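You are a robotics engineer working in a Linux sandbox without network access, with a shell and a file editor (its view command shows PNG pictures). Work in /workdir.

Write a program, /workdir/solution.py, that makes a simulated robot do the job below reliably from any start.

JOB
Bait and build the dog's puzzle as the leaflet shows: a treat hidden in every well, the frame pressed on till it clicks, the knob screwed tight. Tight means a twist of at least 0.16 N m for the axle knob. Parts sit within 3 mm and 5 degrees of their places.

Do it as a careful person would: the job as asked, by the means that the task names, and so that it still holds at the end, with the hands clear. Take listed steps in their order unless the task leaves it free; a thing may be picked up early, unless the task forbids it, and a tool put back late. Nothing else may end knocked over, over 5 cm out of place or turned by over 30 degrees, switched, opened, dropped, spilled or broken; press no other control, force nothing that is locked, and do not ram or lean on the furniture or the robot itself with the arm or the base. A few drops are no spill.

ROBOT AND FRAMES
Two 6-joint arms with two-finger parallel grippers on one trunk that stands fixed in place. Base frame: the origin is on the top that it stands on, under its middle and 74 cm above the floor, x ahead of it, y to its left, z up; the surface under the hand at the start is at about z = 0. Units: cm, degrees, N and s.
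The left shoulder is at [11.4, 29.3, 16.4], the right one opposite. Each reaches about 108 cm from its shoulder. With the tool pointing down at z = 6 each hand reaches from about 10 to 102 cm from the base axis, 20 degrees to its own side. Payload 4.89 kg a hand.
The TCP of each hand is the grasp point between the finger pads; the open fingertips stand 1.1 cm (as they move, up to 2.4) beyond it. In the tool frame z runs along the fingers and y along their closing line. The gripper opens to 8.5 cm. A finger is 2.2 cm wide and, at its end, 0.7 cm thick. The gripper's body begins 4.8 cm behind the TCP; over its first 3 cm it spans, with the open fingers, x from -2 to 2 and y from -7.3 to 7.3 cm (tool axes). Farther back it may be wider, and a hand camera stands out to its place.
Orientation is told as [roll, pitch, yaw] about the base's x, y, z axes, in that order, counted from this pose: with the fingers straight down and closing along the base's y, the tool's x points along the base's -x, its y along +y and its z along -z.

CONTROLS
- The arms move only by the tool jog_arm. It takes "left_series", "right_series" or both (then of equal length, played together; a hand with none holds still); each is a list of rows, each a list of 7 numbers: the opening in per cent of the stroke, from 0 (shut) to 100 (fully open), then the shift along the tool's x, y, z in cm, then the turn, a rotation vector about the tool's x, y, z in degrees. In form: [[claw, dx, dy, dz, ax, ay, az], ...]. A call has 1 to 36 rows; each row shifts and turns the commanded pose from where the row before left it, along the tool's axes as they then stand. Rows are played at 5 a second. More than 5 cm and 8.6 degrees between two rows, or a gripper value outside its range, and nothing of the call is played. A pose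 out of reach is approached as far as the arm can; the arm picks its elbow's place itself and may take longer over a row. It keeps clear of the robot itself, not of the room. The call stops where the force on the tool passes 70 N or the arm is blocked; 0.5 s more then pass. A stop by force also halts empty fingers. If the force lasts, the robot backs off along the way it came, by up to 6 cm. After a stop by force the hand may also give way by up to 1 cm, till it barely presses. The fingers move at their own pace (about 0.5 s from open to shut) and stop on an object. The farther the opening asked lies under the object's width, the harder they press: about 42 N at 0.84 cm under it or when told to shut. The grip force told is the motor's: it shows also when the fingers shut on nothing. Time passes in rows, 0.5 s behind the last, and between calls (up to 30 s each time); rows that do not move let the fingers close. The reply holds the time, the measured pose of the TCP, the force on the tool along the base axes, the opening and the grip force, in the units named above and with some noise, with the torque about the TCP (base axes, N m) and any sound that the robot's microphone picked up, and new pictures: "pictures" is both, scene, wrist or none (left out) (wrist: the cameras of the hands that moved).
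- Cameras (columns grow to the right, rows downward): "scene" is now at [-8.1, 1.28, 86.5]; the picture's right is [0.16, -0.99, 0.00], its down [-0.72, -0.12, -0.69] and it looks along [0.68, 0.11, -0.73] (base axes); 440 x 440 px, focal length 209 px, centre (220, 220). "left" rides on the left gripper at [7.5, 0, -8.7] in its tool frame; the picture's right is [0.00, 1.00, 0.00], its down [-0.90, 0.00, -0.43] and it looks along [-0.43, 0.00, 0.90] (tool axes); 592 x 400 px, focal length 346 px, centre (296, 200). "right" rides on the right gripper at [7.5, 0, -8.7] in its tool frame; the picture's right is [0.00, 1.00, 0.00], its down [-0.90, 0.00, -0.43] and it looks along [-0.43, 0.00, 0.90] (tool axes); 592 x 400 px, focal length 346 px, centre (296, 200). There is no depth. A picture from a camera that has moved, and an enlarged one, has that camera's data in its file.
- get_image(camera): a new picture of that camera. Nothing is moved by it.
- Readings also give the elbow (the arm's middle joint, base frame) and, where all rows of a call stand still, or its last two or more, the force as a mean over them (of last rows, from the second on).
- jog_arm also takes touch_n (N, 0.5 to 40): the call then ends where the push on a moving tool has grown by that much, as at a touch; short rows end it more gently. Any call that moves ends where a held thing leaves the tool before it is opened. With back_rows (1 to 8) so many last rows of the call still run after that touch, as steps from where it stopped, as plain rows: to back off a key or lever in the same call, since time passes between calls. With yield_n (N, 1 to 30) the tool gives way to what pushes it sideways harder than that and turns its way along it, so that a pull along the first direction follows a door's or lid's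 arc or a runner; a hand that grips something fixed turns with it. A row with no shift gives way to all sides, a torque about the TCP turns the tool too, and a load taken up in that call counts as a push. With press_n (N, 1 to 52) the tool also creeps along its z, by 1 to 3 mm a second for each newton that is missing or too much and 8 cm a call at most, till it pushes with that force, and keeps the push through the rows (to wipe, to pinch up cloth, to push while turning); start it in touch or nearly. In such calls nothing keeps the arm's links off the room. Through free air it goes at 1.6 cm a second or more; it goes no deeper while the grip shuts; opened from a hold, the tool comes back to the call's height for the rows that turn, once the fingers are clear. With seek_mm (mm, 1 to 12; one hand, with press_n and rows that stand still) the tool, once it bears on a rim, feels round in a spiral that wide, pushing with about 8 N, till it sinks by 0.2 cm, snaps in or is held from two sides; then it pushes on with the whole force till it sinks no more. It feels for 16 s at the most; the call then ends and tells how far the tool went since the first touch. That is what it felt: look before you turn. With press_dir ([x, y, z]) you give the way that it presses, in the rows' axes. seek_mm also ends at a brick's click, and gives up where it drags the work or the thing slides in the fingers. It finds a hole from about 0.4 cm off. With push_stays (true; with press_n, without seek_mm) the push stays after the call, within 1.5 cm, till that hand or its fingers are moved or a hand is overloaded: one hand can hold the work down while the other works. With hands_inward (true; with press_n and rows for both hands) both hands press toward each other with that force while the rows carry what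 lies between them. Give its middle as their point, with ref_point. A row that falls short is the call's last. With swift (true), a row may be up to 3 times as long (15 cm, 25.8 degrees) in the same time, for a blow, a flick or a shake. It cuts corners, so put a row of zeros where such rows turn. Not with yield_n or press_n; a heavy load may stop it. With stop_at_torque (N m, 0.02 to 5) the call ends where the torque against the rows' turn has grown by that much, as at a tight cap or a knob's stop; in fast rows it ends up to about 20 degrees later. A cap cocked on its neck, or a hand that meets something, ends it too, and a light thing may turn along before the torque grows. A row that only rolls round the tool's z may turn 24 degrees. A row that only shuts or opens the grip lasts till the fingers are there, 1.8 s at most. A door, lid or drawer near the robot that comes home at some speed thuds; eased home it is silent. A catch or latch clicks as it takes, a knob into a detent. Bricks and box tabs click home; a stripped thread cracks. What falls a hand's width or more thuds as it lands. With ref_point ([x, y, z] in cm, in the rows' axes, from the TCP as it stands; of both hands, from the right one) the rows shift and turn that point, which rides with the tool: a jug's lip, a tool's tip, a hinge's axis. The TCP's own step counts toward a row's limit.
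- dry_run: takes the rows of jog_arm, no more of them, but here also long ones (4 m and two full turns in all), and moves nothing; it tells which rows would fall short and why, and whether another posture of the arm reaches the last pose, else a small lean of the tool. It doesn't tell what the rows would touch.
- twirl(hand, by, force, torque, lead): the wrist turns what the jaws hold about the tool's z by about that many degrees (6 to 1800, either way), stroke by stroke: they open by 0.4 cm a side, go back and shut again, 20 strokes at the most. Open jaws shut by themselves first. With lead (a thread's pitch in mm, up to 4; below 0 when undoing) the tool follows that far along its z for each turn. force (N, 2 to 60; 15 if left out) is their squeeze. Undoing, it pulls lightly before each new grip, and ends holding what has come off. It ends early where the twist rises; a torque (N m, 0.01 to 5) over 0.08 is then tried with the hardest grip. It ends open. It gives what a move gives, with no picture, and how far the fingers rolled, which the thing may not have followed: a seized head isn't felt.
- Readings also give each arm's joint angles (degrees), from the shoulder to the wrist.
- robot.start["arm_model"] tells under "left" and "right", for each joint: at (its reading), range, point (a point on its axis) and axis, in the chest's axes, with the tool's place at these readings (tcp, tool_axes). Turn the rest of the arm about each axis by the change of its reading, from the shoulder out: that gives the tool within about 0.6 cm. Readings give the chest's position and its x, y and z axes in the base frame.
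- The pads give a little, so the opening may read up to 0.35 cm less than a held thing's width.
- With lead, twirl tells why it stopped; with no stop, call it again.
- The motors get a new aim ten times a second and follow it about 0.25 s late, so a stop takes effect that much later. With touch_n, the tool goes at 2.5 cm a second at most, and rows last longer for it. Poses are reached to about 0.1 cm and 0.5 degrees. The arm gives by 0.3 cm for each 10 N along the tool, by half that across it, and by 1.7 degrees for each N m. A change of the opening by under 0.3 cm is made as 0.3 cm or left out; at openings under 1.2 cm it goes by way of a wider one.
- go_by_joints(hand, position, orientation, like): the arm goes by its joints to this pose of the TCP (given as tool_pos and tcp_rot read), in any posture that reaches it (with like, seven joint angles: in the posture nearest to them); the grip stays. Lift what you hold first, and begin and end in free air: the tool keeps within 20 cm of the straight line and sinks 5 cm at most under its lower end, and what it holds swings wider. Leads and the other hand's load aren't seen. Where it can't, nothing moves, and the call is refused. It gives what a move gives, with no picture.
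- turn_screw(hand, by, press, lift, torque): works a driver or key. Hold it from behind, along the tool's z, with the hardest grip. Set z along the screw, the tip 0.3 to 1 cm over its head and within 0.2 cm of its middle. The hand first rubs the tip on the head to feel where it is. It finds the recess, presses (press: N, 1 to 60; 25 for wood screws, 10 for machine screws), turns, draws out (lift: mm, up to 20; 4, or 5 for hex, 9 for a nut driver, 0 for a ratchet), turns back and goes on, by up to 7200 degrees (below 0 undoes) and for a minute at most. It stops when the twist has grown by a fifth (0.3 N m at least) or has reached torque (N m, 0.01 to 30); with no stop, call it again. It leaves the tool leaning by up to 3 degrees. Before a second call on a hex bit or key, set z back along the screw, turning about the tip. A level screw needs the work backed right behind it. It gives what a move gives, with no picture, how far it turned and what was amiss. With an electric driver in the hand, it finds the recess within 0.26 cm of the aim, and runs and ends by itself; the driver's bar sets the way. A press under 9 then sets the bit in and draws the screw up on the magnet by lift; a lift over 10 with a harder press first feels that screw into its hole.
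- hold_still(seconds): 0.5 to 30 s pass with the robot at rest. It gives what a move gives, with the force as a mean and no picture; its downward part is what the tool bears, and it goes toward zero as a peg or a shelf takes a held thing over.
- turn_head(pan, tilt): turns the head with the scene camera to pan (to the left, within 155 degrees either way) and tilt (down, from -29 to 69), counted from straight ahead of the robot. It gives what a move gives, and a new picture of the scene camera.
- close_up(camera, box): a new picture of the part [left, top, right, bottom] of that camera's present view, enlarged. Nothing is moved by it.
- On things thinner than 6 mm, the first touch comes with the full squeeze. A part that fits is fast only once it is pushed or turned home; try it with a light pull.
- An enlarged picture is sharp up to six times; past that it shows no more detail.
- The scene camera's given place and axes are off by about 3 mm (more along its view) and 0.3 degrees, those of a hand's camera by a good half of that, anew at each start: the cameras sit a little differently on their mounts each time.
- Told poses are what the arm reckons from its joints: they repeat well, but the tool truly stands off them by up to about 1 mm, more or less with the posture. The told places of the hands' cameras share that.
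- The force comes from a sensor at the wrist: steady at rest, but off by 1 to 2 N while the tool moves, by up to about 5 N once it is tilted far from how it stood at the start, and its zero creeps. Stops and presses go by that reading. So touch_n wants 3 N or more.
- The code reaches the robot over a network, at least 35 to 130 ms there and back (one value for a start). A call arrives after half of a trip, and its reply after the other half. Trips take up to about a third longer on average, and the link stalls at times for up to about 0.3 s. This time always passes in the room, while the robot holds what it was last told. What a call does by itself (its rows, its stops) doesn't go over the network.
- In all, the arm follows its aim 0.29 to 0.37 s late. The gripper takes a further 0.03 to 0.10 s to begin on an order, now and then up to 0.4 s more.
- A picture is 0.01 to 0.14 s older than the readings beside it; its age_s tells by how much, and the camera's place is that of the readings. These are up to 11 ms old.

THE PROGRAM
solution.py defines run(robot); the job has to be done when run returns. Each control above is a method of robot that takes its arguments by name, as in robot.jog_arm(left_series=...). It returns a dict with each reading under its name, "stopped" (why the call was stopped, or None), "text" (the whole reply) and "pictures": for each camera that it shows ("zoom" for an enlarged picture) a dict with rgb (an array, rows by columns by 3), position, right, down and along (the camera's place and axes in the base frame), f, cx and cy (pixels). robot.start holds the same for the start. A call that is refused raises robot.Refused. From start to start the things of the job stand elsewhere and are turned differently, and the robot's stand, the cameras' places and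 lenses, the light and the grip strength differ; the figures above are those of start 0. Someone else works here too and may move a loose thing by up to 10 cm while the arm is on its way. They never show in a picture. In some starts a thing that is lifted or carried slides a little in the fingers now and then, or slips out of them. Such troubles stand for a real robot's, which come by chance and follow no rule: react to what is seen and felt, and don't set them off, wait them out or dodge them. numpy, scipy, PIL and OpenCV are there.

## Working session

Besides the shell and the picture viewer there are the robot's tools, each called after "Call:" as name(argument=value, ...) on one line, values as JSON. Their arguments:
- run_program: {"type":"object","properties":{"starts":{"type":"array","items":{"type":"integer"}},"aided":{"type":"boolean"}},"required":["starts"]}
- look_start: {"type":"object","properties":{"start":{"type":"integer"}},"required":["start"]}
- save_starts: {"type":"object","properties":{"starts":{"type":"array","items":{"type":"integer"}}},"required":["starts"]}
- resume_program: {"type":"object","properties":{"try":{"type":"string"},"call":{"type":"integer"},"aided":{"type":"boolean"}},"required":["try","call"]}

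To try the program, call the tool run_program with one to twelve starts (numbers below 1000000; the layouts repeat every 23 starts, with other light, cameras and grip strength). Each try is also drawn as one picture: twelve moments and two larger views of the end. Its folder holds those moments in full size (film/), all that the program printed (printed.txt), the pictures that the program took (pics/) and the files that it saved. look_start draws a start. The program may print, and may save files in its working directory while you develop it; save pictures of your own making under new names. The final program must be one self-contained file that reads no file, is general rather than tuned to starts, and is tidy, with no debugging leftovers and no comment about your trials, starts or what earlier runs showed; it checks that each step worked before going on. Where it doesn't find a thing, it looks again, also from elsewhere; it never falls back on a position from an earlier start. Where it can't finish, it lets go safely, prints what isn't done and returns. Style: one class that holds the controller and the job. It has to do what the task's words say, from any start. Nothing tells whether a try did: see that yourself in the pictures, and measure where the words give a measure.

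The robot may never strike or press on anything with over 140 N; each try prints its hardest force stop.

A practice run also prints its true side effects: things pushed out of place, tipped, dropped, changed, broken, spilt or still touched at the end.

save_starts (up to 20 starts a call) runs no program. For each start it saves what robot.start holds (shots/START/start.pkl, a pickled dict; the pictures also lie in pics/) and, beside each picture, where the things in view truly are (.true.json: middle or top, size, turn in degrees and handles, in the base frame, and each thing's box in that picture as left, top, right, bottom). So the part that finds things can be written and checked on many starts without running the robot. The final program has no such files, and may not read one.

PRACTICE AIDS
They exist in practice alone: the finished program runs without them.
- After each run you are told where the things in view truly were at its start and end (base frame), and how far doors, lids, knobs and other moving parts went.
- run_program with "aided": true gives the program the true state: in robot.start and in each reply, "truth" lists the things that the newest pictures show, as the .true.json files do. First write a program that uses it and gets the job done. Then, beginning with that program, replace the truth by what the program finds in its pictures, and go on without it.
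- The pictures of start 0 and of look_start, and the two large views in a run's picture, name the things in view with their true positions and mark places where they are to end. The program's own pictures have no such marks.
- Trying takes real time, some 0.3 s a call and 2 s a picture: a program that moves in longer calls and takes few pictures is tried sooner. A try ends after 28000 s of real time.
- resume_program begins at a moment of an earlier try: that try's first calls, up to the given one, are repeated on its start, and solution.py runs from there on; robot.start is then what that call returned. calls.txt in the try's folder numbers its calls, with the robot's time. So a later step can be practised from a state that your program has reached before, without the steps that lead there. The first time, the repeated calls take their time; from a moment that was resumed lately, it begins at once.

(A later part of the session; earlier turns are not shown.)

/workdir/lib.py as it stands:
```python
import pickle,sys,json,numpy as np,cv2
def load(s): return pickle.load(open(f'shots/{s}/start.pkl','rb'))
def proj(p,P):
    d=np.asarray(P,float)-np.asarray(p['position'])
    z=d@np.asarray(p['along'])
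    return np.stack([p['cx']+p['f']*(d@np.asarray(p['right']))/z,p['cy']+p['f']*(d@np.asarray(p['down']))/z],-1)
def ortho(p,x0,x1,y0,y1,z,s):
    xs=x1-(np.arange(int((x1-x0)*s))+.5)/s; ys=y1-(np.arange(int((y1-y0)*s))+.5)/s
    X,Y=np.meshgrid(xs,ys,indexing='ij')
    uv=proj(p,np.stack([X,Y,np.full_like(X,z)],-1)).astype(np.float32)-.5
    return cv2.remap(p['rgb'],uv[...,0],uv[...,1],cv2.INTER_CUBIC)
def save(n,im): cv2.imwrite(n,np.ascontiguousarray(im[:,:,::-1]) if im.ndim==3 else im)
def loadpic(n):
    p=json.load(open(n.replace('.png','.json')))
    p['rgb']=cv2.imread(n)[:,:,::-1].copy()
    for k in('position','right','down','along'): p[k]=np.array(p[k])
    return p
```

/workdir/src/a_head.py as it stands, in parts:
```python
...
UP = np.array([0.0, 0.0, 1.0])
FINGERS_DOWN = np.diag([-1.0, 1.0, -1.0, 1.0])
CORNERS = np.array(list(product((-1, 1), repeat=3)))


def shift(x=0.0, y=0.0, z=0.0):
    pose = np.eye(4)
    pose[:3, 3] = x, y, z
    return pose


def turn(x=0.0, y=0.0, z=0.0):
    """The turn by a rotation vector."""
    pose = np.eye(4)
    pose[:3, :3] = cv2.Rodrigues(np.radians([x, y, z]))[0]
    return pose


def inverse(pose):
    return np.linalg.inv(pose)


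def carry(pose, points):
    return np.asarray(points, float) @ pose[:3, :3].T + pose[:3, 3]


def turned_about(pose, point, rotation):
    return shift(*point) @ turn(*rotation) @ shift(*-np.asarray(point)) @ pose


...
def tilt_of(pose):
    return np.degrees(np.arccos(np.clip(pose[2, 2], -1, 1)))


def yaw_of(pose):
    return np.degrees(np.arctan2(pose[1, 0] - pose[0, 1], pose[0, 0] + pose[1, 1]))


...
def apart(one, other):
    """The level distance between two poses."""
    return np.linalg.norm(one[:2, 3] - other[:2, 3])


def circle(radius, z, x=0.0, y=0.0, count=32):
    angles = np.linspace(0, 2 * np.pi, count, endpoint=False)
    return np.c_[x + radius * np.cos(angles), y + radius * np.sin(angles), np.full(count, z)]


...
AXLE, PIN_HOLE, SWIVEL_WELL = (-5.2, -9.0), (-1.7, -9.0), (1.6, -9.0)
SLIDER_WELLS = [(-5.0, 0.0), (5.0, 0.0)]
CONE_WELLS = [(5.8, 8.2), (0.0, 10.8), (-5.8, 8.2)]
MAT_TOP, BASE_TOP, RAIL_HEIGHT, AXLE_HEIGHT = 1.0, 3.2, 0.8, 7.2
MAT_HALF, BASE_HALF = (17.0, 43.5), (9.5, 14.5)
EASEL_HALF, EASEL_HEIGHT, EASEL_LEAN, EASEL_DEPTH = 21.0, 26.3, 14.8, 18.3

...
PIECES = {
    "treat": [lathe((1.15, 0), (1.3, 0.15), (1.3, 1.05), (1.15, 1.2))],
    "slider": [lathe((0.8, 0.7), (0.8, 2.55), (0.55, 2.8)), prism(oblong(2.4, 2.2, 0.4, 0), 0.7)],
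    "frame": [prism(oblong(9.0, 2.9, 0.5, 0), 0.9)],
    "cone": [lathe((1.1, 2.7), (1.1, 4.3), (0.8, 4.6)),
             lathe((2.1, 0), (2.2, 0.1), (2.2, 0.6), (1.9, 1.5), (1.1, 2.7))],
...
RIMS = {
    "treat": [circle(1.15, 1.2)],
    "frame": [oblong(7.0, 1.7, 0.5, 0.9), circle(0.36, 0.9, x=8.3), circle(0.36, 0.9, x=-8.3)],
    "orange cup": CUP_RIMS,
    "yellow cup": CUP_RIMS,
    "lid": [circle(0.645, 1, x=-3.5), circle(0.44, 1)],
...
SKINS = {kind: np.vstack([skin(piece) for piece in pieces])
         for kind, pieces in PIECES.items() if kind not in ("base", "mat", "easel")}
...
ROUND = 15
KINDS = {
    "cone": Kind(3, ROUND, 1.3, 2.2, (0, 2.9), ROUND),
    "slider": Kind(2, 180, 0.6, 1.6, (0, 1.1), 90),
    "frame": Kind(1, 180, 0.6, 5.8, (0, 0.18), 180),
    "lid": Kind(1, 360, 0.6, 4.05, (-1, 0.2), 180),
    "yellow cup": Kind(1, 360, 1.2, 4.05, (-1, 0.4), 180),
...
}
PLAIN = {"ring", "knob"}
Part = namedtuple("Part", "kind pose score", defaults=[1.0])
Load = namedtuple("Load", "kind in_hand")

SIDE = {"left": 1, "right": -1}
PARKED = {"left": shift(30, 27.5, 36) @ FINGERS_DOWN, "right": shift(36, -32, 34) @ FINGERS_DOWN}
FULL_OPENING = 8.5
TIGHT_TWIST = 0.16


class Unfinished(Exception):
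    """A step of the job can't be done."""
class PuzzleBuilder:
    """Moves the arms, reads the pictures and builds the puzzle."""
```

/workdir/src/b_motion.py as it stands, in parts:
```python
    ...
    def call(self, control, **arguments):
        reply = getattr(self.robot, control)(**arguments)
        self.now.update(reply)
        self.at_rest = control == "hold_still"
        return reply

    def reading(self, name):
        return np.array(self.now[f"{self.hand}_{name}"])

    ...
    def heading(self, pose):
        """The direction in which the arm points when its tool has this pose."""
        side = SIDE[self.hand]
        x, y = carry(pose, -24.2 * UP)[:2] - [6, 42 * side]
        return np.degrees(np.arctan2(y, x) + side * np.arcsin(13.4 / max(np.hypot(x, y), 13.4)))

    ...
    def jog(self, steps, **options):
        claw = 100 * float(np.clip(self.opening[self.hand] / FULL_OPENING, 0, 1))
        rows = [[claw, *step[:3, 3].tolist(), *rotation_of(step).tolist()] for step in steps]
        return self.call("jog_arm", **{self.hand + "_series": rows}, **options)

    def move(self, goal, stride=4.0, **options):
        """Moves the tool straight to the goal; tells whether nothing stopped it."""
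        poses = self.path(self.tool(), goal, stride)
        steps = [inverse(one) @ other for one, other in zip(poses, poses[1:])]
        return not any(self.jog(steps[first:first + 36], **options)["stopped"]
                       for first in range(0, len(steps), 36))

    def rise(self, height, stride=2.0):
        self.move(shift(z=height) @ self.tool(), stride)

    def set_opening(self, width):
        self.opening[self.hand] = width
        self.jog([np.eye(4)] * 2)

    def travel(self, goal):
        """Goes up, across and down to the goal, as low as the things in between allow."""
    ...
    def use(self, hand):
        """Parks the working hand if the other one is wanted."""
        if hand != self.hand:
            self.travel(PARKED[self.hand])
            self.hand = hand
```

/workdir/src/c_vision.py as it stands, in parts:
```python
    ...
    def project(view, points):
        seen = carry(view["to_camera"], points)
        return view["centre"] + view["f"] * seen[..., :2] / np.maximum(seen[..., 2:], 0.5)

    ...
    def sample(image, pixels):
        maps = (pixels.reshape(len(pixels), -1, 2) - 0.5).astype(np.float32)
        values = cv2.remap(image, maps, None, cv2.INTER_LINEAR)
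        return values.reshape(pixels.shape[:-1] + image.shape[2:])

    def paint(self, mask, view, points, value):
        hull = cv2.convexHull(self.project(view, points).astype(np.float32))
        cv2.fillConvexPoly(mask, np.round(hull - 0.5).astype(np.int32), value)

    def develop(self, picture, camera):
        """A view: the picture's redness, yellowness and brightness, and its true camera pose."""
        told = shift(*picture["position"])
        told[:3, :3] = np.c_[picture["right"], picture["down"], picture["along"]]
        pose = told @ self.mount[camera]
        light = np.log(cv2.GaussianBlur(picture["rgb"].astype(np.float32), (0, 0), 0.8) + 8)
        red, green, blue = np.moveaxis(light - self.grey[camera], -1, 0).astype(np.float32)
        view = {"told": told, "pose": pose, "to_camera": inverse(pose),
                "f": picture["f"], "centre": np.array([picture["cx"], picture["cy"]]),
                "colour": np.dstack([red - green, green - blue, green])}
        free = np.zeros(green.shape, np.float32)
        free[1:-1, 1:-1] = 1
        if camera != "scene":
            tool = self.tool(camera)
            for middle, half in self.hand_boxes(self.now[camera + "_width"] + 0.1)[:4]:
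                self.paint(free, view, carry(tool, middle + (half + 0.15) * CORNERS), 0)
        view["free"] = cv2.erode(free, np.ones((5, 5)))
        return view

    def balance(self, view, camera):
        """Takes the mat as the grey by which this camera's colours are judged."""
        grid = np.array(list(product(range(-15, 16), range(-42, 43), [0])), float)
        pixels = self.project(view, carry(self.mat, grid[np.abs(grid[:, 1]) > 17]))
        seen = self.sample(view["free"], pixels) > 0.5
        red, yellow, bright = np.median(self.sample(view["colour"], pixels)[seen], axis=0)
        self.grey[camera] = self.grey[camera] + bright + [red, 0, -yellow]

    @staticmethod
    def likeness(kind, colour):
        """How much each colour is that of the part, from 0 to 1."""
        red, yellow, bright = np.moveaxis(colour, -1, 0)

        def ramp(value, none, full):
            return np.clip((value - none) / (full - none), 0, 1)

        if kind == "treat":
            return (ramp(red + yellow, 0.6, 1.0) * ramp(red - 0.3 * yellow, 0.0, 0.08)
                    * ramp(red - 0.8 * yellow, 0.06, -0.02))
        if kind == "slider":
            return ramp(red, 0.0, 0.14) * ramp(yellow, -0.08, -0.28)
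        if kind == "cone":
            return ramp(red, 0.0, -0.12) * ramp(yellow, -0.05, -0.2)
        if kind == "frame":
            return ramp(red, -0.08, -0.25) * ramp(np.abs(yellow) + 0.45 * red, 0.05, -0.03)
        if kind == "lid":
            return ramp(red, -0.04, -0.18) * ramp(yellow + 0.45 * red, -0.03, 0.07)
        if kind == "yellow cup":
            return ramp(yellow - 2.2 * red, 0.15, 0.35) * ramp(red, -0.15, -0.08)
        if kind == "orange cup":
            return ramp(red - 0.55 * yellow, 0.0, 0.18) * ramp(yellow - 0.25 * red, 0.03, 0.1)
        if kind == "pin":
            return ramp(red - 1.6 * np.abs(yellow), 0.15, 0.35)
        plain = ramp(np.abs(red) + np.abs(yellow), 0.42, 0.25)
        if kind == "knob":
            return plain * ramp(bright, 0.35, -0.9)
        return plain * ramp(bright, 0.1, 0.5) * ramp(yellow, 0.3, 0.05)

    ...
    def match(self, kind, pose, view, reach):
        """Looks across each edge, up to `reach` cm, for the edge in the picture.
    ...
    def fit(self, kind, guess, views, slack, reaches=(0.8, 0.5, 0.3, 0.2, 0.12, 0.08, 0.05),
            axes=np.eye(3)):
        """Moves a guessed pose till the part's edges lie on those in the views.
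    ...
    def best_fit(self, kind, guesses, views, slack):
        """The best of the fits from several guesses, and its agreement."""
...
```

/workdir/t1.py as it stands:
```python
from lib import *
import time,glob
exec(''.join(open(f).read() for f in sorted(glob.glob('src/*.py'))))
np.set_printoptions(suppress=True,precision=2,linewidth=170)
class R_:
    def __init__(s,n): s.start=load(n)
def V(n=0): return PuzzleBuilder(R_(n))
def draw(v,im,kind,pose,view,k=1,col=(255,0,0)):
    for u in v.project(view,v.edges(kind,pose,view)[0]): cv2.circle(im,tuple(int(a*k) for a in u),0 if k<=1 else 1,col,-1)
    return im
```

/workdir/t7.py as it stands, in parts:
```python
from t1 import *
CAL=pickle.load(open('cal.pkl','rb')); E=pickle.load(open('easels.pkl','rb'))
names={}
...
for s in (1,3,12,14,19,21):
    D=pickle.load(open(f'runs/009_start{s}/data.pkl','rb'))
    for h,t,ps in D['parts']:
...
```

View /workdir/pics/z1.png

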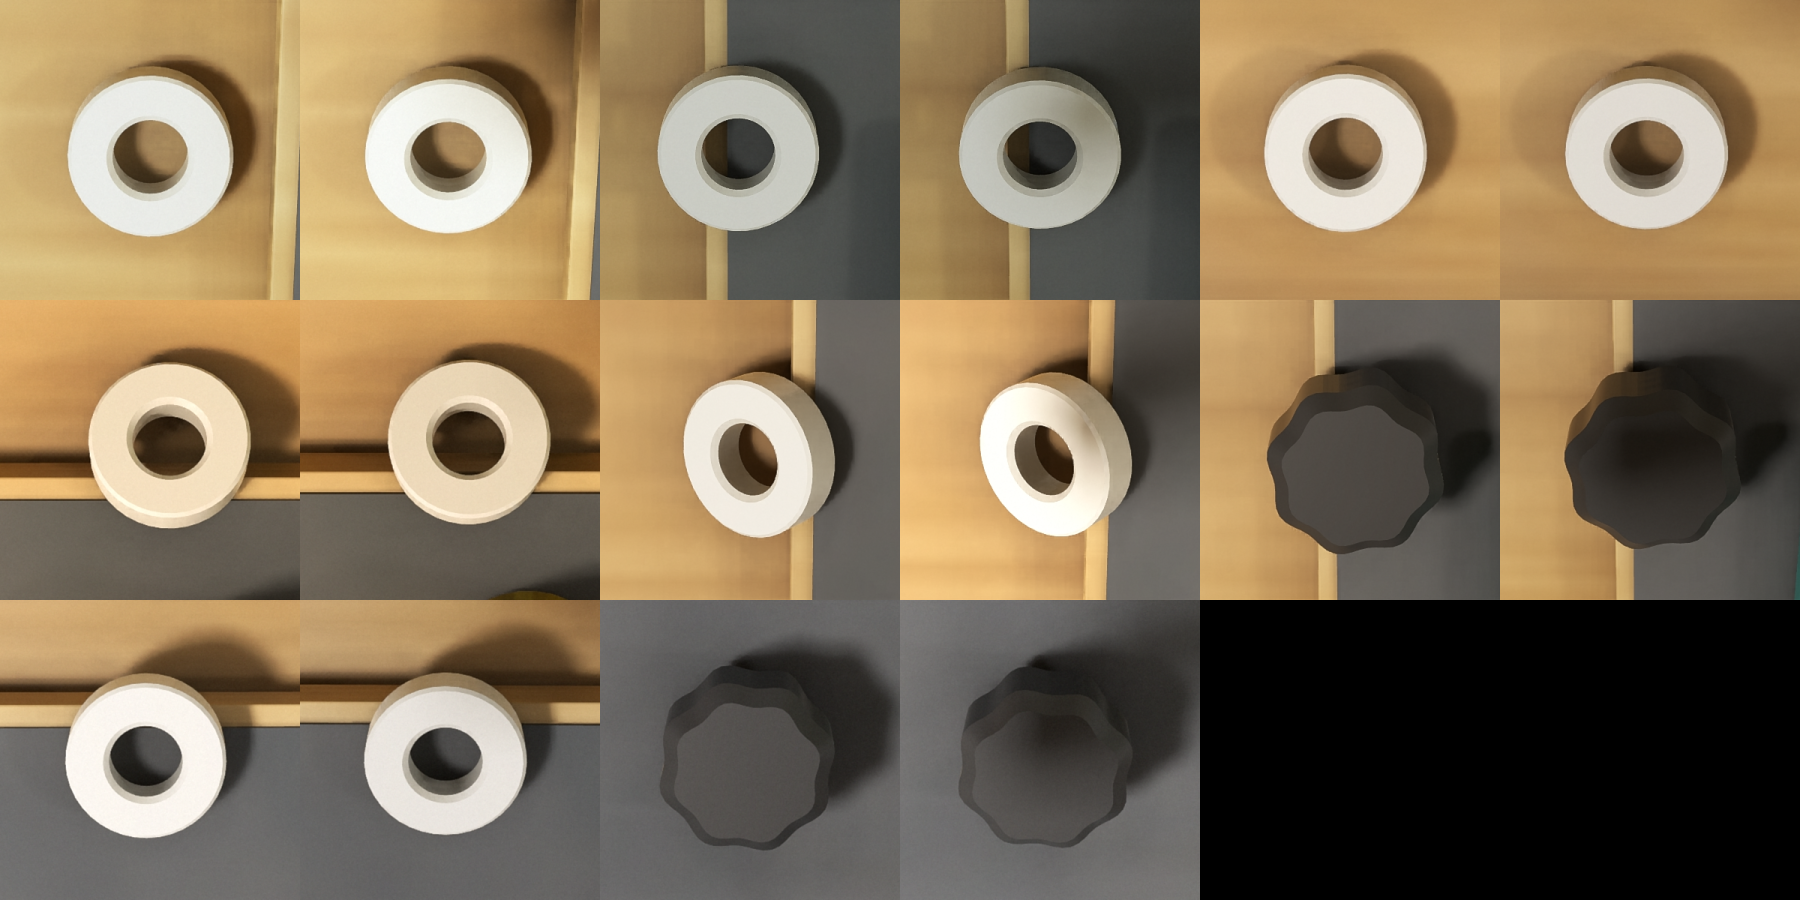

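```bash
cd /workdir && python3 - <<'E'
s=open('src/a_head.py').read()
s=s.replace('''    "treat": [circle(1.15, 1.2)],\n''','')
s=s.replace('''EASEL_HALF, EASEL_HEIGHT, EASEL_LEAN''','''TABLE = np.array([(x, y, -MAT_TOP) for x in (-38, 21) for y in (-60, 60)])
IRONING_BOARD_Y, IRONING_BOARD_TOP = -56.0, 15.0
EASEL_HALF, EASEL_HEIGHT, EASEL_LEAN''',1)
s=s.replace('''PLAIN = {"ring", "knob"}
''','''PLAIN = {"ring", "knob"}
TWO_SIDED = {"ring", "treat"}
''')
s=s.replace('''CORNERS = np.array(list(product((-1, 1), repeat=3)))
''','''CORNERS = np.array(list(product((-1, 1), repeat=3)))
LATTICE = np.array(list(product(np.linspace(-1, 1, 9), (-1, 0, 1), np.linspace(-1, 1, 9))))
''')
open('src/a_head.py','w').write(s)
s=open('src/c_vision.py').read()
s=s.replace('''        if camera != "scene":
            tool = self.tool(camera)
            for middle, half in self.hand_boxes(self.now[camera + "_width"] + 0.1)[:4]:
                self.paint(free, view, carry(tool, middle + (half + 0.15) * CORNERS), 0)
''','''        view["carrier"] = np.eye(4) if camera == "scene" else self.tool(camera)
        if camera != "scene":
            for middle, half in self.finger_boxes(self.now[camera + "_width"] + 0.1):
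                self.paint(free, view, carry(view["carrier"], middle + (half + 0.1) * CORNERS), 0)
''')
s=s.replace('''    def balance(self''','''    def look(self, camera=None):
        camera = camera or self.hand
        self.rest()
        picture = self.robot.get_image(camera=camera)["pictures"][camera]
        self.wide[camera] = self.develop(picture, camera)
        return self.wide[camera]

    def zoom(self, kind, pose, margin, camera=None):
        """An enlarged view of a part and a margin around it."""
        camera = camera or self.hand
        self.rest()
        wide = self.wide[camera]
        if camera != "scene":
            pose = wide["carrier"] @ inverse(self.tool()) @ pose
        points = carry(pose, np.vstack(PIECES[kind]))[:, None] + 0.7 * margin * CORNERS
        pixels = self.project(wide, points.reshape(-1, 3))
        low = np.clip(pixels.min(0), 0, 2 * wide["centre"] - 40)
        high = np.clip(pixels.max(0), low + 40, 2 * wide["centre"])
        reply = self.robot.close_up(camera=camera, box=[int(edge) for edge in (*low, *high)])
        return self.develop(reply["pictures"]["zoom"], camera)

    def without(self, view, parts):
        """The view with these parts blanked out."""
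        free = view["free"].copy()
        for part in parts:
            for piece in PIECES[part.kind]:
                points = (piece[:, None] + 0.12 * CORNERS).reshape(-1, 3)
                self.paint(free, view, carry(part.pose, points), 0)
        return dict(view, free=free)

    def balance(self''')
s=s.replace('''        self.grey[camera] = self.grey[camera] + bright + [red, 0, -yellow]
''','''        self.grey[camera] = self.grey[camera] + bright + [red, 0, -yellow]
        view["colour"] -= np.float32([red, yellow, bright])
''')
s=s.replace("ramp(bright, 0.1, 0.5) * ramp(yellow, 0.3, 0.05)","ramp(bright, 0.1, 0.5) * ramp(yellow, 0.35, 0.08)")
open('src/c_vision.py','w').write(s)
s=open('src/b_motion.py').read()
s=s.replace('''    def reading(self''','''    def rest(self):
        if not self.at_rest:
            self.call("hold_still", seconds=0.5)

    def reading(self''')
open('src/b_motion.py','w').write(s)
E
cat > src/d_find.py <<'E'
    # ------------------------------------------------------------------ the work place

    def find_base(self):
        """Finds the light base on its dark mat with the head's camera."""
        for head in (None, (0, 55), (25, 55), (-25, 55)):
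            if head:
                self.call("turn_head", pan=head[0], tilt=head[1])
            view = self.look("scene")
            grid = np.dstack(np.meshgrid(np.arange(20.0, 90), np.arange(-50.0, 60), BASE_TOP))
            red, yellow, bright = np.moveaxis(
                self.sample(view["colour"], self.project(view, grid)), -1, 0)
            light = bright - np.abs(red) - np.abs(yellow)
            contrast = cv2.blur(light, (19, 29)) - cv2.blur(light, (25, 35))
            place = grid[np.unravel_index(contrast.argmax(), contrast.shape)]
            guesses = [shift(*place) @ turn(z=yaw) for yaw in range(-15, 16, 5)]
            base, agreement = self.best_fit(
                "base", guesses, [self.zoom("base", shift(*place), 6, "scene")], (3, 3, 0, 0, 0, 9))
            if agreement > 0.5:
                self.base, self.mat = base, base @ shift(3, 0, MAT_TOP - BASE_TOP)
                return
        raise Unfinished("the puzzle's base isn't in sight")

    def find_easel(self):
        """Measures the leaflet's easel, which stands between the robot and the mat."""
        x = self.mat[0, 3] - MAT_HALF[0] - 6
        view = self.zoom("easel", shift(x, 6), 14, "scene")
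        guesses = [shift(x + dx, y) @ turn(z=yaw)
                   for dx, y, yaw in product((-4, -2, 0, 2, 4), range(-4, 21, 2), (-7, 0, 7))]
        self.easel, agreement = self.best_fit("easel", guesses, [view], (5, 5, 0, 0, 0, 10))
        if agreement < 0.2:
            raise Unfinished("the leaflet's easel isn't in sight")

    def calibrate(self):
        """Finds how the hand's camera sits on its mount, from several views of the base."""
        views = []
        for y, z, yaw in ((-8, 19, 0), (0, 18, -80), (0, 11, 0), (0, 18, 80), (8, 19, 0)):
            side = SIDE[self.hand]
            self.travel(self.base @ shift(0, -y * side, z) @ turn(z=yaw) @ FINGERS_DOWN)
            views.append(self.look())
        for _ in range(3):
            sightings = []
            for view in views:
                view["pose"] = view["told"] @ self.mount[self.hand]
                view["to_camera"] = inverse(view["pose"])
                pose = self.fit("base", self.base, [view], (1, 1, 0.3, 0.3, 0.3, 2))
                places, normals, off, weight = self.match("base", pose, view, 0.1)
                sightings.append((view, carry(inverse(pose), places), normals, weight,
                                  (self.project(view, places) * normals).sum(1) + off))

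            def unpack(values):
                return (shift(*values[:3]) @ turn(*values[3:6]),
                        self.base @ shift(*values[6:8]) @ turn(z=values[8]))

            def misses(values):
                mount, base = unpack(values)
                found = [2 * values[:6]]
                for view, places, normals, weight, seen in sightings:
                    moved = dict(view, to_camera=inverse(view["told"] @ mount))
                    pixels = self.project(moved, carry(base, places))
                    found.append(weight * ((pixels * normals).sum(1) - seen))
                return np.concatenate(found)

            best = least_squares(misses, np.zeros(9), loss="cauchy", f_scale=0.5)
            self.mount[self.hand], self.base = unpack(best.x)
        if self.agreement("base", self.base, views) < 0.5:
            raise Unfinished("the hand's camera doesn't show the base where it should be")

    def follow_base(self):
        """Measures the base anew from where the hand is now."""
        hidden = [part for part in self.built() if part.kind not in ("treat", "rail")]
        if self.load:
            hidden.append(Part(self.load.kind, self.tool() @ self.load.in_hand))
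        views = [self.without(self.look(), hidden)]
        self.base = self.fit("base", self.base, views, (0.5, 0.5, 0.05, 0.05, 0.05, 1),
                             (0.4, 0.25, 0.15, 0.1, 0.05))

    def built(self):
        return [Part(part.kind, self.base @ part.pose) for part in self.placed]

    def ground(self, points):
        """The height of what lies under each point."""
        on_mat, on_base = (carry(inverse(pose), points)[..., :2] for pose in (self.mat, self.base))
        return np.select([(np.abs(on_base) < BASE_HALF).all(-1),
                          (np.abs(on_mat) < MAT_HALF).all(-1), on_mat[..., 1] < IRONING_BOARD_Y],
                         [BASE_TOP, MAT_TOP, IRONING_BOARD_TOP], 0.0)

    # ------------------------------------------------------------------ loose parts

    @staticmethod
    def stamps(kind, yaw):
        """Weights, at three to the cm, for the part's footprint and for a band around it."""
        outline = carry(turn(z=yaw), np.vstack(PIECES[kind]))
        half = int(3 * np.abs(outline[:, :2]).max()) + 4
        inside = np.zeros((2 * half + 1,) * 2, np.uint8)
        holes = [carry(turn(z=yaw), RIMS[kind][0])] if kind in ("frame", "ring") else []
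        for points, value in zip([outline] + holes, (1, 0)):
            corners = cv2.convexHull(np.round(16 * (2.8 * points[:, :2] + half)).astype(np.int32))
            cv2.fillConvexPoly(inside, corners, value, shift=4)
        around = cv2.dilate(inside, cv2.getStructuringElement(cv2.MORPH_ELLIPSE, (7, 7))) - inside
        return inside / inside.sum(), around / around.sum()

    def roundness(self, kind, view, grid):
        """How fully each point of the grid is circled by sharp edges of the part's size."""
        def colour(offset):
            return self.sample(view["colour"], self.project(view, carry(self.mat, grid + offset)))

        slope = (colour([0.1, 0, 0]) - colour([-0.1, 0, 0])
                 + 1j * (colour([0, 0.1, 0]) - colour([0, -0.1, 0])))
        grain = (slope ** 2).sum(-1) / ((np.abs(slope) ** 2).sum(-1) + 0.15 ** 2)
        offsets = (np.arange(-6, 7) + 1j * np.arange(-6, 7)[:, None]) / 3
        band = np.abs(np.abs(offsets) - KINDS[kind].width / 2 + 0.1) < 0.35
        shares = []
        for way in (1, 1j, -1, -1j):
            arc = band & (np.abs(np.angle(offsets * way)) < 1.1)
            weights = arc * np.exp(2j * np.angle(offsets)) / arc.sum()
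            shares.append(cv2.filter2D(grain.real, -1, weights.real)
                          + cv2.filter2D(grain.imag, -1, weights.imag))
        return (np.mean(shares, axis=0) + np.min(shares, axis=0)) / 2

    def spots(self, kind, view):
        """Patches on the table with the part's colour and footprint, as roughly placed parts."""
        table = np.zeros_like(view["free"])
        self.paint(table, view, carry(self.mat, TABLE), 1)
        free = table * view["free"]
        grid = np.dstack(np.meshgrid(np.arange(-114, 78) / 3, np.arange(-192, 192) / 3,
                                     KINDS[kind].level))
        pixels = self.project(view, carry(self.mat, grid))
        like = self.sample(self.likeness(kind, view["colour"]) * free, pixels)
        seen = self.sample(free, pixels)
        yaws = range(0, KINDS[kind].symmetry, 45 if kind in PLAIN else ROUND)
        scores = []
        for yaw in yaws:
            inside, around = (
                cv2.filter2D(like, -1, stamp) / np.maximum(cv2.filter2D(seen, -1, stamp), least)
                for stamp, least in zip(self.stamps(kind, yaw), (0.8, 0.05)))
            scores.append(inside - around)
        best, turns = np.max(scores, axis=0), np.argmax(scores, axis=0)
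        if kind in PLAIN:
            best = 0.4 * best + self.roundness(kind, view, grid) * np.minimum(4 * inside, 1)
        found = []
        while best.max() > 0.2 and len(found) < KINDS[kind].count + 3:
            at = np.unravel_index(best.argmax(), best.shape)
            pose = self.mat @ shift(*grid[at][:2]) @ turn(z=yaws[turns[at]])
            found.append(Part(kind, pose, best[at]))
            best[np.linalg.norm(grid - grid[at], axis=-1) < 0.85 * np.ptp(SKINS[kind][:, 0])] = 0
        return found

    def notice(self, view, kinds=tuple(KINDS)):
        """Brings the list of loose parts up to date with what the view shows of these kinds."""
        for kind in kinds:
            missing = KINDS[kind].count - sum(part.kind == kind for part in self.placed)
            hidden = [Part("easel", self.easel)]
            hidden += [part for part in self.built() if part.kind == kind]
            if self.holder is not None and kind != "pin":
                hidden.append(Part("holder", self.holder))
            if kind in PLAIN and len(self.placed) < 12:
                hidden.append(Part("base", self.base))
            found = self.spots(kind, self.without(view, hidden)) if missing else []
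            found = [part for part in found if not any(
                other.kind == kind and apart(other.pose, part.pose) < 1.5 for other in self.mistaken)]
            kept = [part for part in self.loose if part.kind == kind and self.sample(
                view["free"], self.project(view, carry(part.pose, SKINS[kind]))).mean() < 0.9]
            known = []
            for part in sorted(found + kept, key=lambda part: -part.score):
                if all(apart(part.pose, other.pose) > 0.8 * np.ptp(SKINS[kind][:, 1])
                       for other in known):
                    known.append(part)
            self.loose = [part for part in self.loose if part.kind != kind] + known[:missing]
            if kind == "pin" and self.holder is None and known and known[0].score > 0.5:
                self.holder = known[0].pose

    def survey(self, stations=((-12, 30), (-2, 12))):
        """Looks over this hand's half of the table from high up."""
        for x, y in stations:
            self.opening[self.hand] = FULL_OPENING
            self.travel(self.mat @ shift(x, y * SIDE[self.hand], 34) @ FINGERS_DOWN @ turn(y=12))
            view = self.look()
            self.balance(view, self.hand)
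            self.mat = self.fit("mat", self.mat, [view], (1, 1, 0, 0, 0, 1))
            self.notice(view)

    def hover(self, part, aside=0.0):
        """Brings the hand's camera over a part, or by so much to either side."""
        point, things = carry(part.pose, UP * KINDS[part.kind].level), self.obstacles()
        poses = [shift(*point) @ turn(z=yaw) @ shift(-1.5, side, height) @ FINGERS_DOWN
                 for height in (14, 18) for yaw in range(0, 360, 30) for side in {aside, -aside}]
        self.opening[self.hand] = FULL_OPENING
        self.travel(min(poses, key=lambda pose: self.strain(pose) + pose[2, 3] / 8
                        + self.crowding(pose, FULL_OPENING, things, 1.5)))

    def postures(self, part, view, tilts):
        """Ways in which a part may rest, by these tilts, where the view shows it."""
        anchor = UP * KINDS[part.kind].level
        point = carry(part.pose, anchor)
        sight = point - view["pose"][:3, 3]
        yaws = {ROUND: [0], 45: [0, 15, 30], 180: [0, 90], 360: [0, 180]}[KINDS[part.kind].symmetry]
        for tilt, yaw in product(tilts, yaws):
            for way in range(0, 360, 360 if tilt == 0 else 90 if tilt < 80 else 30):
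                pose = turned_about(part.pose @ turn(z=yaw), point,
                                    tilt * (self.mat @ turn(z=way))[:3, 0])
                for _ in range(2):
                    points = carry(pose, SKINS[part.kind] if tilt else [0 * UP])
                    pose = shift(*sight / sight[2] * (self.ground(points) - points[:, 2]).max()) @ pose
                yield pose

    def measure(self, part):
        """The exact pose of a part that was noticed from where the hand is now."""
        kind = part.kind
        views = [self.zoom(kind, part.pose, 2.0)]
        pose, agreement = self.best_fit(kind, self.postures(part, views[0], [0]), views,
                                        (1, 1, 0.03, 0.1, 0.1, 20))
        around = carry(pose, 1.2 * SKINS[kind])
        if agreement < 0.55 or np.ptp(self.ground(around)) > 0:
            self.hover(part, aside=11)
            views.append(self.zoom(kind, part.pose, 2.5))
            tilts = (0, 10, 25) if np.ptp(SKINS[kind][:, 0]) > 6 else (0, 15, 35, 55, 95)
            pose, agreement = self.best_fit(kind, self.postures(part, views[0], tilts), views,
                                            (1, 1, 1, 20, 20, 20))
        return Part(kind, pose, agreement)

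    def locate(self, kind):
        """Finds a loose part of this kind, and leaves the nearer hand over it."""
        searches = [(hand, stations) for stations in (((-12, 30), (-2, 12)), ((6, 34), (-16, 20)))
                    for hand in sorted(SIDE, key=lambda hand: hand != self.hand)]
        for _ in range(24):
            known = [part for part in self.loose if part.kind == kind]
            if not known:
                if not searches:
                    break
                hand, stations = searches.pop(0)
                self.use(hand)
                self.mistaken = [] if len(searches) == 1 else self.mistaken
                self.survey(stations)
                continue
            expected = max(known, key=lambda part: min(part.score, 0.6)
                           - apart(part.pose, self.tool()) / 500)
            self.use("left" if (inverse(self.base) @ expected.pose)[1, 3]
                     > (-15 if self.hand == "left" else 15) else "right")
            self.hover(expected)
            self.notice(self.look(), [kind])
            near = [part for part in self.loose
                    if part.kind == kind and apart(part.pose, expected.pose) < 3]
            if near:
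                seen = max(near, key=lambda part: part.score)
                part = self.measure(seen)
                self.loose = [other for other in self.loose if other is not seen]
                if part.score > 0.42:
                    return part
                self.mistaken.append(seen)
        raise Unfinished(f"no loose {kind} is in sight")

E
cat > src/e_plan.py <<'E'
    # ------------------------------------------------------------------ room for the hand

    @staticmethod
    def fingertip(width):
        """How far the fingertips stand beyond the TCP at this opening."""
        return np.interp(width, (0, 1.55, 2.65, 4, 5.65, 7, 8.5),
                         (2.37, 2.41, 2.34, 2.2, 1.95, 1.61, 1.06))

    def finger_boxes(self, width):
        """The fingers as boxes in the tool's frame: (middle, half size)."""
        tip = self.fingertip(width)
        return [(np.array([0, side * (width + thick) / 2, tip - back]),
                 np.array([half_x, thick / 2, half_z]))
                for half_x, thick, back, half_z in ((1.1, 0.75, 1, 1), (1.1, 1.4, 2.9, 0.9),
                                                    (1.9, 3.1, 5.5, 1.7))
                for side in (-1, 1)]

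    def obstacles(self):
        parts = self.loose + self.built() + [Part("easel", self.easel)]
        if self.holder is not None:
            parts.append(Part("holder", self.holder))
        return np.vstack([carry(part.pose, SKINS[part.kind]) for part in parts])

    def gaps(self, pose, width, things):
        """How far the hand and its load stay from the things, and from the ground."""
        boxes = self.finger_boxes(width) + HAND_BOXES
        if self.load:
            points = carry(self.load.in_hand, SKINS[self.load.kind])
            boxes.append(((points.min(0) + points.max(0)) / 2, np.ptp(points, axis=0) / 2))
        middles, halves = (np.array(column)[:, None] for column in zip(*boxes))
        near = carry(inverse(pose), things)
        near = near[((near > (middles - halves).min(0) - 2)
                     & (near < (middles + halves).max(0) + 2)).all(1)]
        outside = np.maximum(np.abs(near - middles) - halves, 0)
        hand = carry(pose, (middles + halves * LATTICE)[:-1 if self.load else None]).reshape(-1, 3)
        if self.load:
            hand = np.r_[hand, carry(pose, points) + 0.1 * UP]
        return (np.sqrt((outside ** 2).sum(-1).min(initial=4.0)),
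                (hand[:, 2] - self.ground(hand)).min())

    def arm_gap(self, pose, easel):
        """How far the shoulder, the upper arm and the wrist stay from the easel."""
        side = SIDE[self.hand]
        root, wrist = np.array([6, 42 * side, 16.4]), carry(pose, -24.2 * UP)
        ahead = turn(z=self.heading(pose))[:3, 0]
        inward = side * np.cross(ahead, UP)
        link = side * np.cross(inward, pose[:3, 2])
        knuckle = wrist - 10 * link / np.linalg.norm(link)
        out, up = (knuckle - root) @ ahead, (knuckle - root)[2]
        span = np.hypot(out, up)
        lift = np.arctan2(up, out) + np.arccos(min((span ** 2 + 269.6) / (85 * span), 1))
        links = ((root, 16.5 * inward, 6.2), (knuckle, -14 * inward, 4.4),
                 (root + 13.8 * inward, 42.5 * (ahead * np.cos(lift) + UP * np.sin(lift)), 5.3))
        gaps = []
        for start, run, radius in links:
            points = carry(easel, SKINS["easel"]) - start
            share = np.clip(points @ run / (run @ run), 0, 1)
            gaps.append(np.linalg.norm(points - share[:, None] * run, axis=1).min() - radius)
        return min(gaps)

    def strain(self, pose):
        """How awkward a pose is for the wrist; about 1 for a quarter turn."""
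        stance = self.stance(pose)
        twist, lean = abs(stance[5] - self.heading(pose)), np.hypot(*stance[3:5])
        return (twist / 90) ** 2 + (lean / 20) ** 2 + 1000 * (twist > 163 or lean > 66)

    def crowding(self, pose, width, things, margin=0.5):
        """How much room a pose lacks: 0 with room to spare, 20 or more where it touches."""
        beside, below = self.gaps(pose, width, things)
        return (20 * max(1 - beside / margin, 0) + 200 * max(0.1 - below, 0)
                + 10 * max(1 - self.arm_gap(pose, self.easel), 0))

    def grips(self, kind):
        """Poses of the tool on a part, each with its lean against the part's axis."""
        shape = KINDS[kind]
        for lean, yaw in product(range(-60, 61, 10), range(0, 360, shape.grip_step)):
            slant = np.sin(np.radians(lean))
            height = shape.grip[1] + (1.1 - 0.7 * abs(slant)) * abs(slant) - 0.15 * abs(slant)
            yield lean, (shift(shape.grip[0], 0, height) @ turn(z=yaw) @ turn(y=lean)
                         @ shift(-0.7 * slant, 0, self.fingertip(shape.width)) @ FINGERS_DOWN)

    def plan_grip(self, part, seat):
        """The best way to take a part for this seat: (the part's pose, grip, opening)."""
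        shape, things = KINDS[part.kind], self.obstacles()
        poses = [part.pose]
        if shape.symmetry == ROUND:
            downhill = np.degrees(np.arctan2(part.pose[2, 1], part.pose[2, 0]))
            poses = [part.pose @ turn(z=downhill if tilt_of(part.pose) > 4 else -yaw_of(part.pose))]
        if part.kind in TWO_SIDED:
            poses.append(poses[0] @ shift(z=SKINS[part.kind][:, 2].max()) @ turn(y=180))
        options = []
        for pose, (lean, grip) in product(poses, self.grips(part.kind)):
            tool = pose @ grip
            cost = self.strain(tool) + 4 * (lean != 0) + (lean / 20) ** 2 + 25 * tool[2, 1] ** 2
            if shape.symmetry >= 180:
                cost += 2 * min(self.strain(self.base @ seat @ turn(z=yaw) @ grip)
                                for yaw in range(0, 360, shape.symmetry))
            options += [(cost + extra, pose, grip, shape.width + spare)
                        for spare, extra in ((1.5, 0), (0.7, 2))]
        best, least = None, np.inf
        for cost, pose, grip, opening in sorted(options, key=lambda option: option[0]):
            if cost >= least:
                break
            cost += max(self.crowding(pose @ grip, opening, things),
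                        self.crowding(pose @ grip, shape.width, things),
                        self.crowding(pose @ grip @ shift(z=-3.5), opening, things))
            if cost < least:
                best, least = (pose, grip, opening), cost
        if least > 70:
            raise Unfinished(f"there is no room to take the {part.kind}")
        return best

    def free_place(self):
        """A pose of the tool that stands its load on a clear part of the mat, close by."""
        kind, in_hand = self.load
        here, things = self.tool() @ in_hand, self.obstacles()
        places = [self.mat @ shift(x, y) for x in range(-10, 15, 2) for y in range(-40, 41, 2)]
        for margin in (2.0, 1.0):
            for place in sorted(places, key=lambda place: apart(place, here)):
                poses = [place @ turn(z=yaw) for yaw in range(0, 360, 30)]
                for pose in sorted(poses, key=lambda pose: self.strain(pose @ inverse(in_hand)))[:7]:
                    tool = pose @ inverse(in_hand)
                    under = carry(pose, SKINS[kind][::7])[:, None] + margin * CORNERS
                    if ((self.ground(under) == MAT_TOP).all()
                            and self.crowding(tool, KINDS[kind].width + 1.5, things, margin) < 1):
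                        return tool
        raise Unfinished(f"there is no room on the mat for the {kind}")

E
cat > src/f_job.py <<'E'
    # ------------------------------------------------------------------ handling

    def holding(self):
        """Whether the fingers are still kept apart by their load."""
        return self.reading("width") > self.opening[self.hand] + 0.25

    def pick(self, part, seat):
        """Takes a part and lifts it; tells whether it is in the hand."""
        kind = part.kind
        pose, grip, self.opening[self.hand] = self.plan_grip(part, seat)
        self.loose.append(part)
        self.travel(pose @ grip @ shift(z=-3.5))
        views = [self.zoom(kind, pose, 1.5)]
        seen = self.fit(kind, pose, views, (1, 1, 0.02, 0.3, 0.3, 5 * (KINDS[kind].symmetry > ROUND)))
        if self.agreement(kind, seen, views) < 0.3 or apart(seen, pose) > 0.7:
            return False
        self.move(seen @ grip @ shift(z=-3.0))
        if not self.move(seen @ grip, 0.4, touch_n=5) and np.linalg.norm(
                (inverse(seen @ grip) @ self.tool())[:3, 3]) > 0.15:
            self.move(self.tool() @ shift(z=-4))
            self.survey()
            return False
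        self.set_opening(KINDS[kind].width - 1.0)
        if not self.holding() or self.reading("width") > KINDS[kind].width + 0.35:
            self.let_go()
            return False
        self.loose.pop()
        self.load = Load(kind, inverse(self.tool()) @ seen)
        self.rise(3.0, 1.0)
        return True

    def let_go(self, spare=1.2):
        """Opens the fingers and draws them back."""
        self.set_opening(min(self.reading("width") + spare, FULL_OPENING))
        self.load = None
        self.move(self.tool() @ shift(z=-4.5), 1.5)

    def check_load(self):
        """Measures how the part sits in the fingers; tells whether it is still there."""
        if not self.holding():
            return False
        kind, in_hand = self.load
        self.rest()
        tool = self.tool()
        views = [self.zoom(kind, tool @ in_hand, 1.2)]
        spin = 4 * (KINDS[kind].symmetry > ROUND)
        pose = self.fit(kind, tool @ in_hand, views, (0.5, 0.3, 0.05, 1, 2, spin), axes=tool[:3, :3])
        self.load = Load(kind, inverse(tool) @ pose)
        return self.agreement(kind, pose, views) > 0.2

    def lay_down(self):
        """Stands the load on the mat, to be taken afresh."""
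        kind, in_hand = self.load
        tool = self.free_place()
        self.travel(shift(z=1.5) @ tool)
        self.move(tool, 0.25, touch_n=4)
        self.loose.append(Part(kind, tool @ in_hand))
        self.let_go()

    def insert(self, seat, depth):
        """Lowers the load into its seat, which it enters `depth` higher up; tells if it is in."""
        kind, things = self.load.kind, self.obstacles()

        def tool_at(place, height=0.0):
            return self.base @ shift(z=height) @ place @ inverse(self.load.in_hand)

        seat = min((seat @ turn(z=yaw) for yaw in range(0, 360, KINDS[kind].symmetry)),
                   key=lambda place: self.strain(tool_at(place))
                   + self.crowding(tool_at(place), KINDS[kind].width + 1.2, things))
        self.travel(tool_at(seat, depth + 1.2))
        for x, y in ((0, 0), (0, 0), (0.08, 0.05), (-0.08, -0.05), (-0.08, 0.1), (0.08, -0.1)):
            if not self.check_load():
                return False
            self.follow_base()
            place = shift(x, y) @ seat
            self.move(tool_at(place, depth + 0.8))
            self.move(tool_at(place, depth + 0.3))
            self.move(tool_at(place), 0.25, touch_n=5)
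            if self.tool()[2, 3] - tool_at(place)[2, 3] < 0.2:
                return True
            self.move(tool_at(place, depth + 1.2), 1.0)
        return False

    def sits(self, kind, seat):
        """Whether a picture shows the part in its seat."""
        goal = self.base @ seat
        self.opening[self.hand] = FULL_OPENING
        self.rise(5.0)
        views = [self.zoom(kind, goal, 1.5)]
        pose = self.fit(kind, goal, views, (1, 1, 0.3, 10, 10, 10))
        return (self.agreement(kind, pose, views) > 0.3 and apart(pose, goal) < 0.7)

    def install(self, kind, seat, depth, release=None, fasten=None):
        """Fetches a part and puts it into its seat on the base."""
        for _ in range(7):
            if not self.pick(self.locate(kind), seat):
                continue
            if tilt_of(FINGERS_DOWN @ self.load.in_hand) > 8:
                self.lay_down()
                continue
            if not self.insert(seat if release is None else release, depth):
                if self.holding():
                    self.lay_down()
                else:
                    self.load = None
                    self.survey()
                continue
            if fasten:
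                fasten()
            self.let_go()
            if self.sits(kind, seat):
                self.placed.append(Part(kind, seat))
                return
        raise Unfinished(f"the {kind} won't go into its place")

    def bait(self, well, rim, floor):
        self.install("treat", shift(*well, floor), 0.3, release=shift(*well, rim - 0.2))

    def press_frame(self):
        self.let_go()
        self.set_opening(3.9)
        top = self.base @ shift(z=RAIL_HEIGHT + 0.9 + self.fingertip(3.9)) @ FINGERS_DOWN
        self.move(shift(z=1.2) @ top)
        self.move(top, 0.2, touch_n=4)
        self.jog([np.eye(4)] * 12, press_n=45)

    def screw_knob(self):
        self.call("twirl", hand=self.hand, by=1440, force=30, torque=0.25, lead=1.25)

    def slide_easel(self, goal):
        """Takes the easel by its top edge and slides it along the table."""
        self.use("right")
        grip = (shift(-EASEL_LEAN, -9.5, EASEL_HEIGHT) @ turn(y=-30) @ shift(-0.2, 0, -0.3)
                @ turn(z=90) @ FINGERS_DOWN)
        self.opening[self.hand] = 6.0
        self.travel(self.easel @ grip @ shift(z=-6))
        self.look()
        self.move(self.easel @ grip, 0.5, touch_n=5)
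        self.look()
        self.set_opening(0.0)
        self.move(goal @ inverse(self.easel) @ self.tool(), 0.8)
        self.let_go(5.0)
        self.travel(PARKED[self.hand])
        self.find_easel()

    # ------------------------------------------------------------------ the job

    def prepare(self):
        self.find_base()
        for self.hand in ("left", "right"):
            self.move(PARKED[self.hand])
        self.find_easel()
        self.calibrate()
        self.survey()
        if self.easel[1, 3] > 2.5:
            self.easel_home = self.easel
            self.slide_easel(shift(y=-self.easel[1, 3]) @ self.easel)
        self.use("left")
        self.calibrate()
        self.survey()

    def tidy(self):
        self.travel(PARKED[self.hand])
        if self.easel_home is not None:
            self.slide_easel(self.easel_home)

    def steps(self):
        """The leaflet's steps: (what is to be done, method, arguments)."""
        for well in CONE_WELLS:
            yield "a treat in a cone's well", self.bait, (well, 0.0, -2.0)
        for well in SLIDER_WELLS:
            yield "a treat in a slider's well", self.bait, (well, RAIL_HEIGHT, -1.6)
        yield "a treat in the well by the axle", self.bait, (SWIVEL_WELL, 0.0, -1.6)
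        for well in SLIDER_WELLS:
            yield "a slider over its well", self.install, ("slider", shift(*well), RAIL_HEIGHT)
        yield "the frame", self.install, ("frame", shift(z=RAIL_HEIGHT), 0.7, shift(z=RAIL_HEIGHT + 0.2), self.press_frame)
        for well in CONE_WELLS:
            yield "a cone over its well", self.install, ("cone", shift(*well, -0.6), 0.6)
        for kind, level in (("orange cup", 0.0), ("yellow cup", 2.0)):
            yield f"the {kind}", self.install, (kind, shift(*PIN_HOLE, level), AXLE_HEIGHT - level)
            yield f"a treat in the {kind}", self.bait, (SWIVEL_WELL, level + 2.0, level + 0.4)
        yield "the lid", self.install, ("lid", shift(*PIN_HOLE, 4.0), AXLE_HEIGHT - 4.0)
        yield "the spacer ring", self.install, ("ring", shift(*AXLE, 5.0), AXLE_HEIGHT - 5.0)
        yield "the knob", self.install, ("knob", shift(*AXLE, 5.8), 0.5, shift(*AXLE, 6.8), self.screw_knob)
        yield "the lock pin", self.install, ("pin", shift(*PIN_HOLE, -1.0), 6.0)

    def build(self):
        steps = [("finding the parts", self.prepare, ()), *self.steps()]
        try:
            while steps:
                _, method, arguments = steps[0]
                method(*arguments)
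                steps.pop(0)
        except (Unfinished, self.robot.Refused) as reason:
            print(f"Stopped: {reason}. Not done: {'; '.join(step[0] for step in steps)}.")
        self.tidy()


def run(robot):
    PuzzleBuilder(robot).build()
E
python3 - <<'E'
s=open('/workdir/src/a_head.py').read()
s=s.replace('''FULL_OPENING = 8.5
''','''FULL_OPENING = 8.5
# The knuckles, the gripper's body and the camera in the tool's frame: (middle, half size).
HAND_BOXES = [((0, 0, -7.2), (2, 6.2, 2.4)), ((0, 0, -18.2), (4, 4, 10.4)),
              ((7, 0, -10.4), (3.5, 2.8, 3))]
''')
open('/workdir/src/a_head.py','w').write(s)
E
cat > t6.py <<'E'
from t1 import *
CAL=pickle.load(open('cal.pkl','rb')); E=pickle.load(open('easels.pkl','rb')); ims=[]
for s in (1,3,12,14,19,21):
    D=pickle.load(open(f'runs/009_start{s}/data.pkl','rb')); v=V(s); v.mat=shift(*D['B']+[3,0,1]); v.easel=E[s]
    for h,i in(('right',0),('left',5)):
        v.mount[h],_,v.base=CAL[s,h]; p=D['cal'][i][1]; v.now=p['read']; view=v.develop(p,h); v.balance(view,h); t=time.process_time(); o=[]
        m=v.fit('mat',v.mat,[view],(1,1,0,0,0,1))
        sp=v.spots
        def spots(k,vw):
            r=sp(k,vw)
            if r: o.append(k+': '+' '.join('%.2f'%q.score for q in r))
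            return r
        v.spots=spots; v.notice(view); v.spots=sp
        print(s,h,'%.1fs'%(time.process_time()-t),(inverse(v.base)@m)[:2,3],'%.2f'%yaw_of(m),' | '.join(o))
        im=p['rgb'].copy()
        for q in v.loose: draw(v,im,q.kind,q.pose,view); cv2.putText(im,'%s%.2f'%(q.kind[0],q.score),tuple(v.project(view,q.pose[:3,3]).astype(int).clip(-999,999)),0,.45,(0,255,255))
        ims.append(im[:300])
save('pics/z1.png',np.vstack([np.hstack(ims[i:i+3]) for i in range(0,len(ims),3)]))
E
python3 t6.py
```

```text
1 right 1.2s [2.33 0.01] 0.24 frame: 0.53 | lid: 0.68 | yellow cup: 0.82 | orange cup: 0.43 | pin: 0.81 | treat: 0.26 0.22 0.21 | ring: 0.52 | knob: 0.53 0.29 0.27
1 left 1.2s [2.49 0.16] 0.01 cone: 0.89 | slider: 0.87 0.26 | treat: 0.84 0.76 0.76 0.74 0.73 0.65 0.62 | knob: 0.22 0.22
3 right 1.2s [2.18 0.23] 0.58 frame: 0.53 | lid: 0.79 | yellow cup: 0.81 | orange cup: 0.49 | pin: 0.80 | treat: 0.55 0.26 0.23 0.23 0.22 0.20 | ring: 0.74 | knob: 0.41 0.29 0.28 0.21
3 left 1.2s [ 2.34 -0.58] -0.29 cone: 0.87 0.87 | slider: 0.85 | treat: 0.80 0.78 0.78 0.77 0.74 0.74 0.73 0.71 | knob: 0.27 0.24 0.23 0.23
12 right 1.2s [2.32 0.09] 0.25 frame: 0.52 | lid: 0.82 | yellow cup: 0.83 | orange cup: 0.50 | pin: 0.82 | treat: 0.81 0.27 0.23 0.23 0.22 | ring: 0.20 | knob: 0.34 0.29 0.27
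12 left 1.2s [2.34 0.19] -0.36 cone: 0.87 0.83 | slider: 0.89 0.44 | treat: 0.83 0.80 0.76 0.76 0.75 0.75 0.73 0.71 0.21 | knob: 0.25 0.23 0.22 0.21
14 right 1.1s [2.42 0.59] -0.07 frame: 0.56 | lid: 0.79 | yellow cup: 0.82 | orange cup: 0.33 | pin: 0.82 0.23 | treat: 0.21 | ring: 0.30 | knob: 0.50 0.30 0.27
14 left 1.2s [2.44 0.26] -0.10 cone: 0.89 0.87 0.85 | slider: 0.92 0.92 | treat: 0.79 0.77 0.76 0.76 0.76 0.75
19 right 1.1s [2.19 0.04] 0.60 frame: 0.54 | lid: 0.70 | yellow cup: 0.80 | pin: 0.83 0.26 | treat: 0.58 0.25 0.22 0.21 0.20 0.20 | ring: 0.48 | knob: 0.38 0.32 0.27
19 left 1.1s [2.57 0.2 ] 0.17 cone: 0.89 0.83 0.50 | slider: 0.88 0.87 | treat: 0.84 0.78 0.77 0.77 0.75 0.75 0.75 0.66 0.21 | knob: 0.23 0.23 0.22
21 right 1.1s [2.11 0.03] 0.60 frame: 0.54 | lid: 0.77 | yellow cup: 0.74 | orange cup: 0.47 | pin: 0.79 0.30 | treat: 0.81 0.27 0.25 0.22 0.20 0.20 | knob: 0.36 0.32 0.26
21 left 1.1s [ 2.24 -0.47] -0.43 cone: 0.86 0.85 | slider: 0.92 | treat: 0.82 0.81 0.78 0.77 0.77 0.76 0.75 0.69 0.21 | knob: 0.27 0.20 0.20
```

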